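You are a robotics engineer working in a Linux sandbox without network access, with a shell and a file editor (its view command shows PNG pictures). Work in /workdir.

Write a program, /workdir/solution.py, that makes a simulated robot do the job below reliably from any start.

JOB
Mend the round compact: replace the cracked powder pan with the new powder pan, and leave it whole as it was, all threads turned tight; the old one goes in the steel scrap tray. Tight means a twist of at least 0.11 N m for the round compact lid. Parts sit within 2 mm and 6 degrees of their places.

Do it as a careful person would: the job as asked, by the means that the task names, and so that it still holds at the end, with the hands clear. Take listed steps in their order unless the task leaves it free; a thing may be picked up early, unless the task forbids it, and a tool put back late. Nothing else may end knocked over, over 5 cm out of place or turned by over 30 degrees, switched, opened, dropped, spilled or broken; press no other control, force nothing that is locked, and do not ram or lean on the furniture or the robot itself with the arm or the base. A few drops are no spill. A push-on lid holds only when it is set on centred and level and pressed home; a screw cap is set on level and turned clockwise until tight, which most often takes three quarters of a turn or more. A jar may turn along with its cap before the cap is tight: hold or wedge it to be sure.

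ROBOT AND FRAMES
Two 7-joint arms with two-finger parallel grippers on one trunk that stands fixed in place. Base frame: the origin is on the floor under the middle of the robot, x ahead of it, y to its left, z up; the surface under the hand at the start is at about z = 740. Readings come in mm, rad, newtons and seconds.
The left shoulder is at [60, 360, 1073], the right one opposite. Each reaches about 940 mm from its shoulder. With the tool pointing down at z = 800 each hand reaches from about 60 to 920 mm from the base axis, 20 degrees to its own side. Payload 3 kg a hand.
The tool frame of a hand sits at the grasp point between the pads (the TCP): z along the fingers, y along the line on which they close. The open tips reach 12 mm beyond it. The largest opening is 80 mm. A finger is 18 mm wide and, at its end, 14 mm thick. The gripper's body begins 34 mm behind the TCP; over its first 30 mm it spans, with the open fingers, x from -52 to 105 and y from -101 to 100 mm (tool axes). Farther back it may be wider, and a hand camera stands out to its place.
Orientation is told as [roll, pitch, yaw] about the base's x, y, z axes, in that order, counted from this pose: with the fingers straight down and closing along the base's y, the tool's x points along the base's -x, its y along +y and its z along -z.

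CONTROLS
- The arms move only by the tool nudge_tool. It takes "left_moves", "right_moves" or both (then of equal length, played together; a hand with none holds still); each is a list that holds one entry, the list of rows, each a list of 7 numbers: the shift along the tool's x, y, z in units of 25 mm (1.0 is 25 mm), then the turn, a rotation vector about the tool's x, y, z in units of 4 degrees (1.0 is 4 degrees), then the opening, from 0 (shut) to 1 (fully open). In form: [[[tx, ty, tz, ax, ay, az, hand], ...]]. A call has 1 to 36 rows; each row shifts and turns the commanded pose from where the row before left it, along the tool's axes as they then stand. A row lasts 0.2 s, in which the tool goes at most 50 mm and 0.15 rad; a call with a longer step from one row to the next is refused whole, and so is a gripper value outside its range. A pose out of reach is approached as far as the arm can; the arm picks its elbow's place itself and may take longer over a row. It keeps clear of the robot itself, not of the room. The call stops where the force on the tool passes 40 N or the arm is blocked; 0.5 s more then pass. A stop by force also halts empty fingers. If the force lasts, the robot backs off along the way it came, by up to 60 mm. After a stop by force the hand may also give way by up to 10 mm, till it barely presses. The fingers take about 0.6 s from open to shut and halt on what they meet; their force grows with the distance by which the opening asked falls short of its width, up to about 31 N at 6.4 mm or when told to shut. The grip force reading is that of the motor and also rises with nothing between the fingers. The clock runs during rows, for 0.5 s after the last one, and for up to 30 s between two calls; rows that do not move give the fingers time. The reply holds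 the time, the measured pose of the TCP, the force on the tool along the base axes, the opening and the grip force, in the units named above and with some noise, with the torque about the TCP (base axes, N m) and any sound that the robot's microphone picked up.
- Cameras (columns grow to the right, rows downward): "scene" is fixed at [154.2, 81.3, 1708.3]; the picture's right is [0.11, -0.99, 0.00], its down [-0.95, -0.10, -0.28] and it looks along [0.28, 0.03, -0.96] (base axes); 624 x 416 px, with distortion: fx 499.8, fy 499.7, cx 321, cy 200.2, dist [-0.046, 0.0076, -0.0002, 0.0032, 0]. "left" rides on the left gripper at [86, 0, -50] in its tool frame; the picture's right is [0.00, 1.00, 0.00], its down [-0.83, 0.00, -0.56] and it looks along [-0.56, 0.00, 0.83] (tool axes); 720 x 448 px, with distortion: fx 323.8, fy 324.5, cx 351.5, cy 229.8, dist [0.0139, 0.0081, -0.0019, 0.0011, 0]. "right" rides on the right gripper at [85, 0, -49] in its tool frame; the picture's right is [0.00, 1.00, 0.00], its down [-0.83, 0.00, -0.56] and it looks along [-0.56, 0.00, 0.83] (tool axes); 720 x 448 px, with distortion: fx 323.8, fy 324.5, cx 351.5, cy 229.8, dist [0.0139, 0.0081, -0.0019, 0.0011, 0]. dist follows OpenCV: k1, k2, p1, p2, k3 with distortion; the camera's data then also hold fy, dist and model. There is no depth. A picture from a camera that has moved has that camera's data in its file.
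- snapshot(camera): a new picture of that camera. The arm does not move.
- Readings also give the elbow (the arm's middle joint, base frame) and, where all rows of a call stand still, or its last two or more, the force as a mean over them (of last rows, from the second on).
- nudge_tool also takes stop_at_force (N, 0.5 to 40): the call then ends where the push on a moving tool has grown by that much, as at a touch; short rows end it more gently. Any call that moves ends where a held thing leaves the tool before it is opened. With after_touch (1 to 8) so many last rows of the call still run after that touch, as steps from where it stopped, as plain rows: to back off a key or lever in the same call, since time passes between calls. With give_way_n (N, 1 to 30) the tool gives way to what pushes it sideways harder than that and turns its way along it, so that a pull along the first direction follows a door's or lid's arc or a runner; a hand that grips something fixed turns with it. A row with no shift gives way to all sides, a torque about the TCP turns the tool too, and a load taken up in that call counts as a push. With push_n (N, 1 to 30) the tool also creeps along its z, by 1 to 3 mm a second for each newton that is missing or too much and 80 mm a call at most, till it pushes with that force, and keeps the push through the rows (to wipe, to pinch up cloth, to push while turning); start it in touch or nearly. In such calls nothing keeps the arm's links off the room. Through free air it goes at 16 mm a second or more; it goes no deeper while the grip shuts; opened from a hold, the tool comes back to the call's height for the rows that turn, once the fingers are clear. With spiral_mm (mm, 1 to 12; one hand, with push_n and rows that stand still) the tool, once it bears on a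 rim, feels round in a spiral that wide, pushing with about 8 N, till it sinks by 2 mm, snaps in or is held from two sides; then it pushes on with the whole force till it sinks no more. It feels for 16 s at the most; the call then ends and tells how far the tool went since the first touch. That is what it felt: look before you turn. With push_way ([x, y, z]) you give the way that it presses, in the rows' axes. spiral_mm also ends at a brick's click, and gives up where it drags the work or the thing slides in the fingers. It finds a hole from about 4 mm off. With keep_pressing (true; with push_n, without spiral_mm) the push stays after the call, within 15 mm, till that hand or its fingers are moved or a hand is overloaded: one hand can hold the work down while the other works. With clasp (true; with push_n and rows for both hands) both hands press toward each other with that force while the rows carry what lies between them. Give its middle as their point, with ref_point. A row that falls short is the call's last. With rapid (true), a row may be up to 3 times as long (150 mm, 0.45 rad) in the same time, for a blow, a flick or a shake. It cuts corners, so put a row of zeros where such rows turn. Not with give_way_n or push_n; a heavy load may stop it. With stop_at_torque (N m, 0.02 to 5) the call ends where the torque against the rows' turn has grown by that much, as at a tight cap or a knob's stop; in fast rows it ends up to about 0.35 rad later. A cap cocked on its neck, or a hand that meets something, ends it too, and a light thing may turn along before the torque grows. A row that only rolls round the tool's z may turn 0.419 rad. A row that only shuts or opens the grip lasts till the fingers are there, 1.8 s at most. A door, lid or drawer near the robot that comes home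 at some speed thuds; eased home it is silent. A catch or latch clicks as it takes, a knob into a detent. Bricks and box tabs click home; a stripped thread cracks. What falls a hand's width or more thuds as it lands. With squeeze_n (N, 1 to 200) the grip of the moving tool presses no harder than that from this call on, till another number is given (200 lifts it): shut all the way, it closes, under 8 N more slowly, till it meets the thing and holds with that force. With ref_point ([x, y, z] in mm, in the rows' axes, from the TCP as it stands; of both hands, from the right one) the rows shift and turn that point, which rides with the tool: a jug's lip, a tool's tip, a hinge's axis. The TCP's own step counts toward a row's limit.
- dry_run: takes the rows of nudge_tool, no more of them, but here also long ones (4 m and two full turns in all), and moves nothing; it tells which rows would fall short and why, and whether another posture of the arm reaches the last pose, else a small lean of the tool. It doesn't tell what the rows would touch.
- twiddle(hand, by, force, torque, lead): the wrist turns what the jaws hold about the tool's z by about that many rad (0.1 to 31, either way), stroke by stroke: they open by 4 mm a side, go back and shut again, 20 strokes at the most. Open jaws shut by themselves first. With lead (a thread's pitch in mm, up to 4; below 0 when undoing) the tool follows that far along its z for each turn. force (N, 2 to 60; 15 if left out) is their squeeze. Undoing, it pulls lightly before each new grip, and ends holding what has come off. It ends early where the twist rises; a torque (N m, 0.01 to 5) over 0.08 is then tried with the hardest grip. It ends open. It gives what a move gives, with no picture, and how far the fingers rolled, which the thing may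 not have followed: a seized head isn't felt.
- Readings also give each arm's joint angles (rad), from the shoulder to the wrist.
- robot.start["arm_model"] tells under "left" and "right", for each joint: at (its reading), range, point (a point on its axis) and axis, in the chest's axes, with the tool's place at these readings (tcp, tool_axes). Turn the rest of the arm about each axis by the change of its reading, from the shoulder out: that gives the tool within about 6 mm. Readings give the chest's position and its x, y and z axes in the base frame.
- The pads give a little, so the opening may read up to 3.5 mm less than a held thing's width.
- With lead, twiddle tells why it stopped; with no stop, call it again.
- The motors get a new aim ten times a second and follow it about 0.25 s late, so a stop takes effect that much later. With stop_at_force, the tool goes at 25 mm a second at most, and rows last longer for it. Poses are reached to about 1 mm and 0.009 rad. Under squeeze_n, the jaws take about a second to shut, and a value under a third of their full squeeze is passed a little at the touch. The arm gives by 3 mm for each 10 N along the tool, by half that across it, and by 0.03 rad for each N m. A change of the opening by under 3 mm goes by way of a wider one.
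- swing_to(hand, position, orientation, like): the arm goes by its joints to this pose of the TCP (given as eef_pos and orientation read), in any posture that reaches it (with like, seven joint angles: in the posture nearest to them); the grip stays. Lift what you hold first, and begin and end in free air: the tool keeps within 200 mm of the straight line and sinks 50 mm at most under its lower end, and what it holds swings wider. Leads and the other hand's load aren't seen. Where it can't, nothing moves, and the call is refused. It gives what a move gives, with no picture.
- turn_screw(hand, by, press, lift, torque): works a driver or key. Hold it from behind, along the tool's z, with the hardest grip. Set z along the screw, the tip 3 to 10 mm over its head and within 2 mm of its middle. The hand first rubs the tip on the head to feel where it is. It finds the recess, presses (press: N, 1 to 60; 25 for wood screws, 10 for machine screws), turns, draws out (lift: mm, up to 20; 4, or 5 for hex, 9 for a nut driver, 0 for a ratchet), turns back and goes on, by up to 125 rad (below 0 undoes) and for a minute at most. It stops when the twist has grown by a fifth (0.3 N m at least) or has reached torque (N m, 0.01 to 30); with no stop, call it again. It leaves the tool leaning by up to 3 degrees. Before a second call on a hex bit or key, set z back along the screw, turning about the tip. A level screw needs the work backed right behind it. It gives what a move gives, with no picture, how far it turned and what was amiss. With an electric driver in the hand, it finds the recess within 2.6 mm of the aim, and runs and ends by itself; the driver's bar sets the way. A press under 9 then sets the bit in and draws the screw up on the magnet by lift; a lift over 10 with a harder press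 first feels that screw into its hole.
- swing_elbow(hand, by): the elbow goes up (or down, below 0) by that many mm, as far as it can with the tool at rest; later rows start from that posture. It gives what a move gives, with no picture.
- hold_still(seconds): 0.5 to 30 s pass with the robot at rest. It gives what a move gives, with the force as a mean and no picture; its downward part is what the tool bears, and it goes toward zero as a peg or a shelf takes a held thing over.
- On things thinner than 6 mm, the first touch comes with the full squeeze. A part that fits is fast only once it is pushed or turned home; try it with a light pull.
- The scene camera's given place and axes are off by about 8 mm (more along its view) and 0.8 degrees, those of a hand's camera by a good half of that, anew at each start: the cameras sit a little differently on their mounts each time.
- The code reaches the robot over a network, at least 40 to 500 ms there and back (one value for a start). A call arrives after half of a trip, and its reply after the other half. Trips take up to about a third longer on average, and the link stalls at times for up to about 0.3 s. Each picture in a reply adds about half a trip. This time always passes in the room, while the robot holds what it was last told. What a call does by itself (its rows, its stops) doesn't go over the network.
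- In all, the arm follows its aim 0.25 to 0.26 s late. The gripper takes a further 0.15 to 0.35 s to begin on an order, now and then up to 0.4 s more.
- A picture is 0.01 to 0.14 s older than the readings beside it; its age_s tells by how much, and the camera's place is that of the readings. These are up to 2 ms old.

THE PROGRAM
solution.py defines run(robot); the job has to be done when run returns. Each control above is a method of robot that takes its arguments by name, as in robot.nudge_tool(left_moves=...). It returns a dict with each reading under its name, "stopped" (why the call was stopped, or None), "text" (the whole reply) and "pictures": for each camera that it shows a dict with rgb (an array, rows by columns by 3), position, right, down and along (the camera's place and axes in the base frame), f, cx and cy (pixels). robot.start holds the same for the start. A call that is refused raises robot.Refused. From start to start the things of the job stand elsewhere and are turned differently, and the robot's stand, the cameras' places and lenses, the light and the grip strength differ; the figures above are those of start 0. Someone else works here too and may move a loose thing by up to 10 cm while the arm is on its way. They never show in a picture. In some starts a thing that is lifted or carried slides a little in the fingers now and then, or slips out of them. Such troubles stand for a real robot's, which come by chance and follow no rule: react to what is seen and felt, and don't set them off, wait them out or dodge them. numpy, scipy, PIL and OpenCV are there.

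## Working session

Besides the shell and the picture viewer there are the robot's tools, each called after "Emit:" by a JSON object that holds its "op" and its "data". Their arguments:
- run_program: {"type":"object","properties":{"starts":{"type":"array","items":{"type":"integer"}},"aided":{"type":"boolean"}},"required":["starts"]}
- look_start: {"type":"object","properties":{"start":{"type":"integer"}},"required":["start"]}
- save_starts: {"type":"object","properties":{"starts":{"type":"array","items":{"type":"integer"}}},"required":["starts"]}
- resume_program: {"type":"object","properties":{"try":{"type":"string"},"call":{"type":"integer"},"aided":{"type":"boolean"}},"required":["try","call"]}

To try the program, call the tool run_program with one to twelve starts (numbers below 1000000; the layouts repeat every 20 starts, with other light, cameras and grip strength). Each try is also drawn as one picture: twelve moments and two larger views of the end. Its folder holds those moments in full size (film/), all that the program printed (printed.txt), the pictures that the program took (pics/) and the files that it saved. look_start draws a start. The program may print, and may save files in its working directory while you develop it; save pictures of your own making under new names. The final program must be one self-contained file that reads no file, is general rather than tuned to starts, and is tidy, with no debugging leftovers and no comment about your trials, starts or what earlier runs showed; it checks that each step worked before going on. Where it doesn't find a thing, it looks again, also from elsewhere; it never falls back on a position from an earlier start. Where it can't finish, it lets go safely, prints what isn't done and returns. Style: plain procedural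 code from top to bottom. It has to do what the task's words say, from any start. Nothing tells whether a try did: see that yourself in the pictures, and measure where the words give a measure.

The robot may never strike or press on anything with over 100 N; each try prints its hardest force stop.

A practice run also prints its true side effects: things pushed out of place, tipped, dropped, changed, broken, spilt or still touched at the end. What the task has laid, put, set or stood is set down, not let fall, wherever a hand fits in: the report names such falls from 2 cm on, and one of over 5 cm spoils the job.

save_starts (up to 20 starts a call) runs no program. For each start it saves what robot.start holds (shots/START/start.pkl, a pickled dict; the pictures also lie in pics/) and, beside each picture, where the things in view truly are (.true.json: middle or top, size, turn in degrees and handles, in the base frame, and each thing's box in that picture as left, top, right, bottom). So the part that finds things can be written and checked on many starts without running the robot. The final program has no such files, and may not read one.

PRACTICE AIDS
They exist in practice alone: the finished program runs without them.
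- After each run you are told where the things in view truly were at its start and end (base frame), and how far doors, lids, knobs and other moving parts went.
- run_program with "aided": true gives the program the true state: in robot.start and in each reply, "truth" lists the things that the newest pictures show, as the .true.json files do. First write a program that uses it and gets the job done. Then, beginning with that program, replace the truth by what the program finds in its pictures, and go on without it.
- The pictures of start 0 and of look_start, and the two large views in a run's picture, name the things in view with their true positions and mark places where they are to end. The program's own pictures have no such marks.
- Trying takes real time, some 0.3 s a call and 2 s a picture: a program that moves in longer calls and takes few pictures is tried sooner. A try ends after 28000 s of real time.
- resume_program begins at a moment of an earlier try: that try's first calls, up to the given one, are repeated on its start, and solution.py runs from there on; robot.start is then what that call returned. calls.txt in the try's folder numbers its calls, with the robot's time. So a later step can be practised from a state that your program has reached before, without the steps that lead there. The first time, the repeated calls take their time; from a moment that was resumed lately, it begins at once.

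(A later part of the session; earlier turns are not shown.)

View /workdir/dev/m2.png

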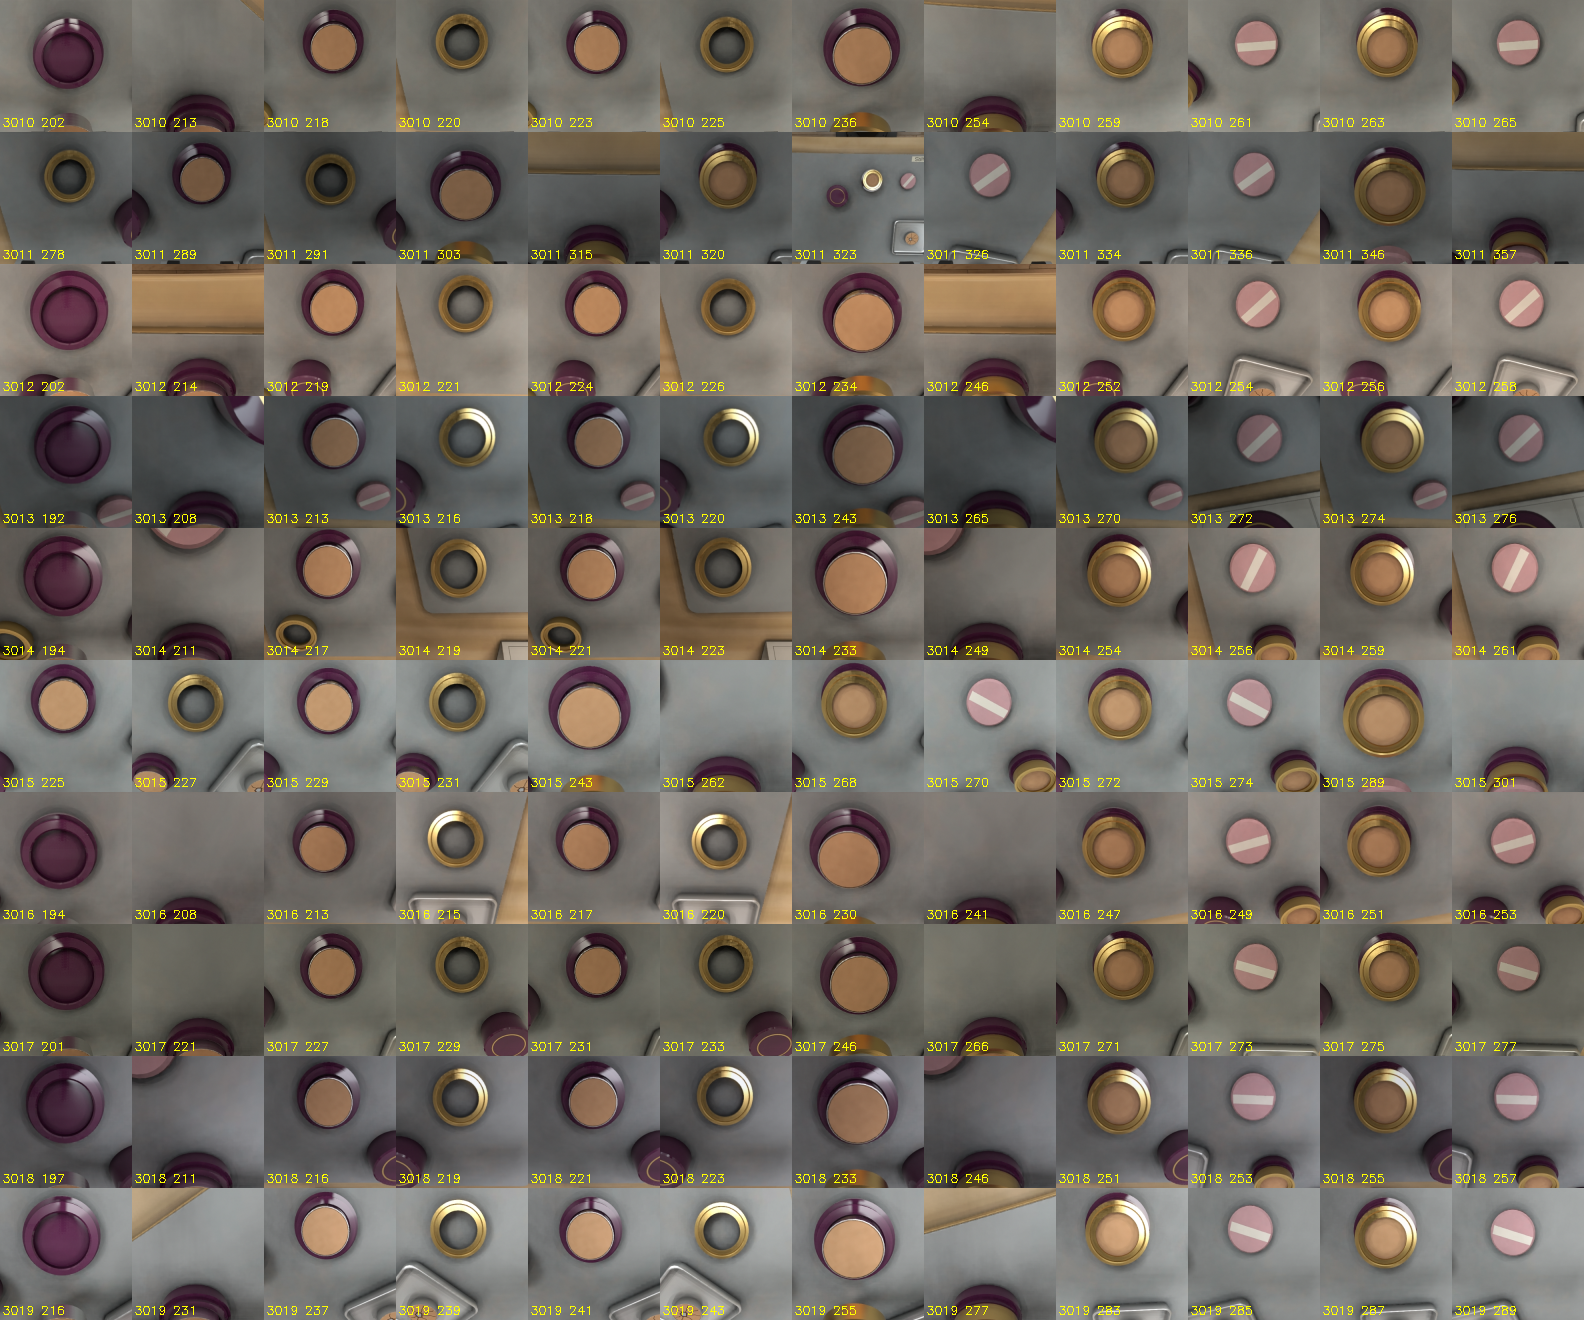

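View /workdir/dev/m3.png

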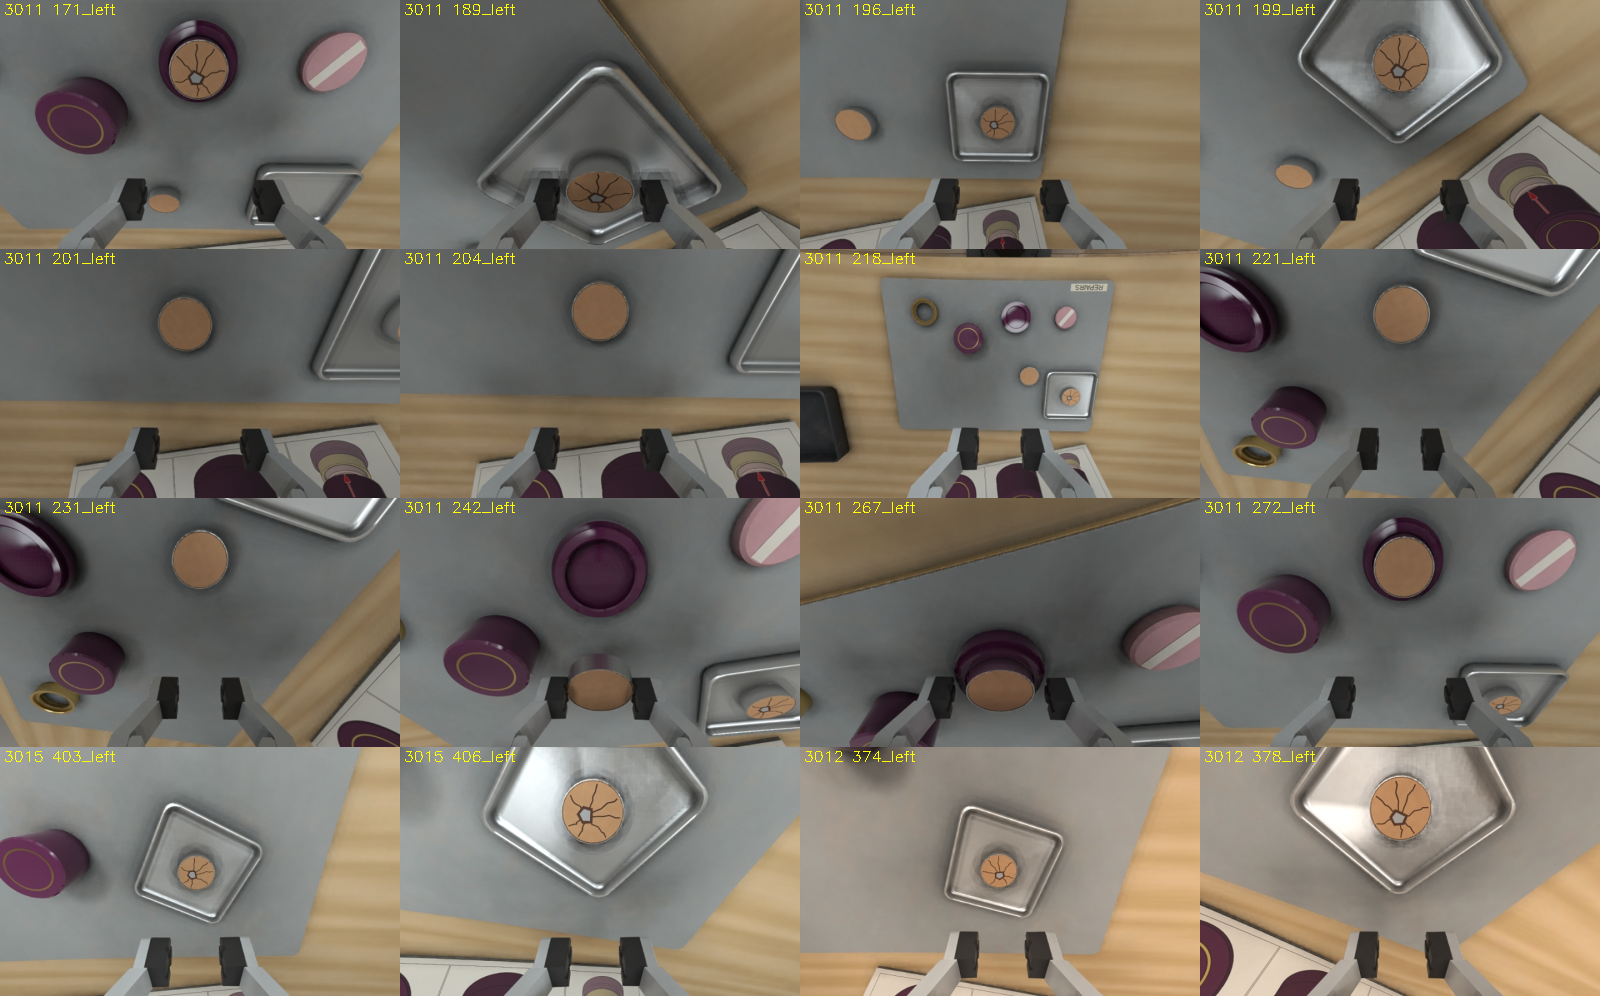

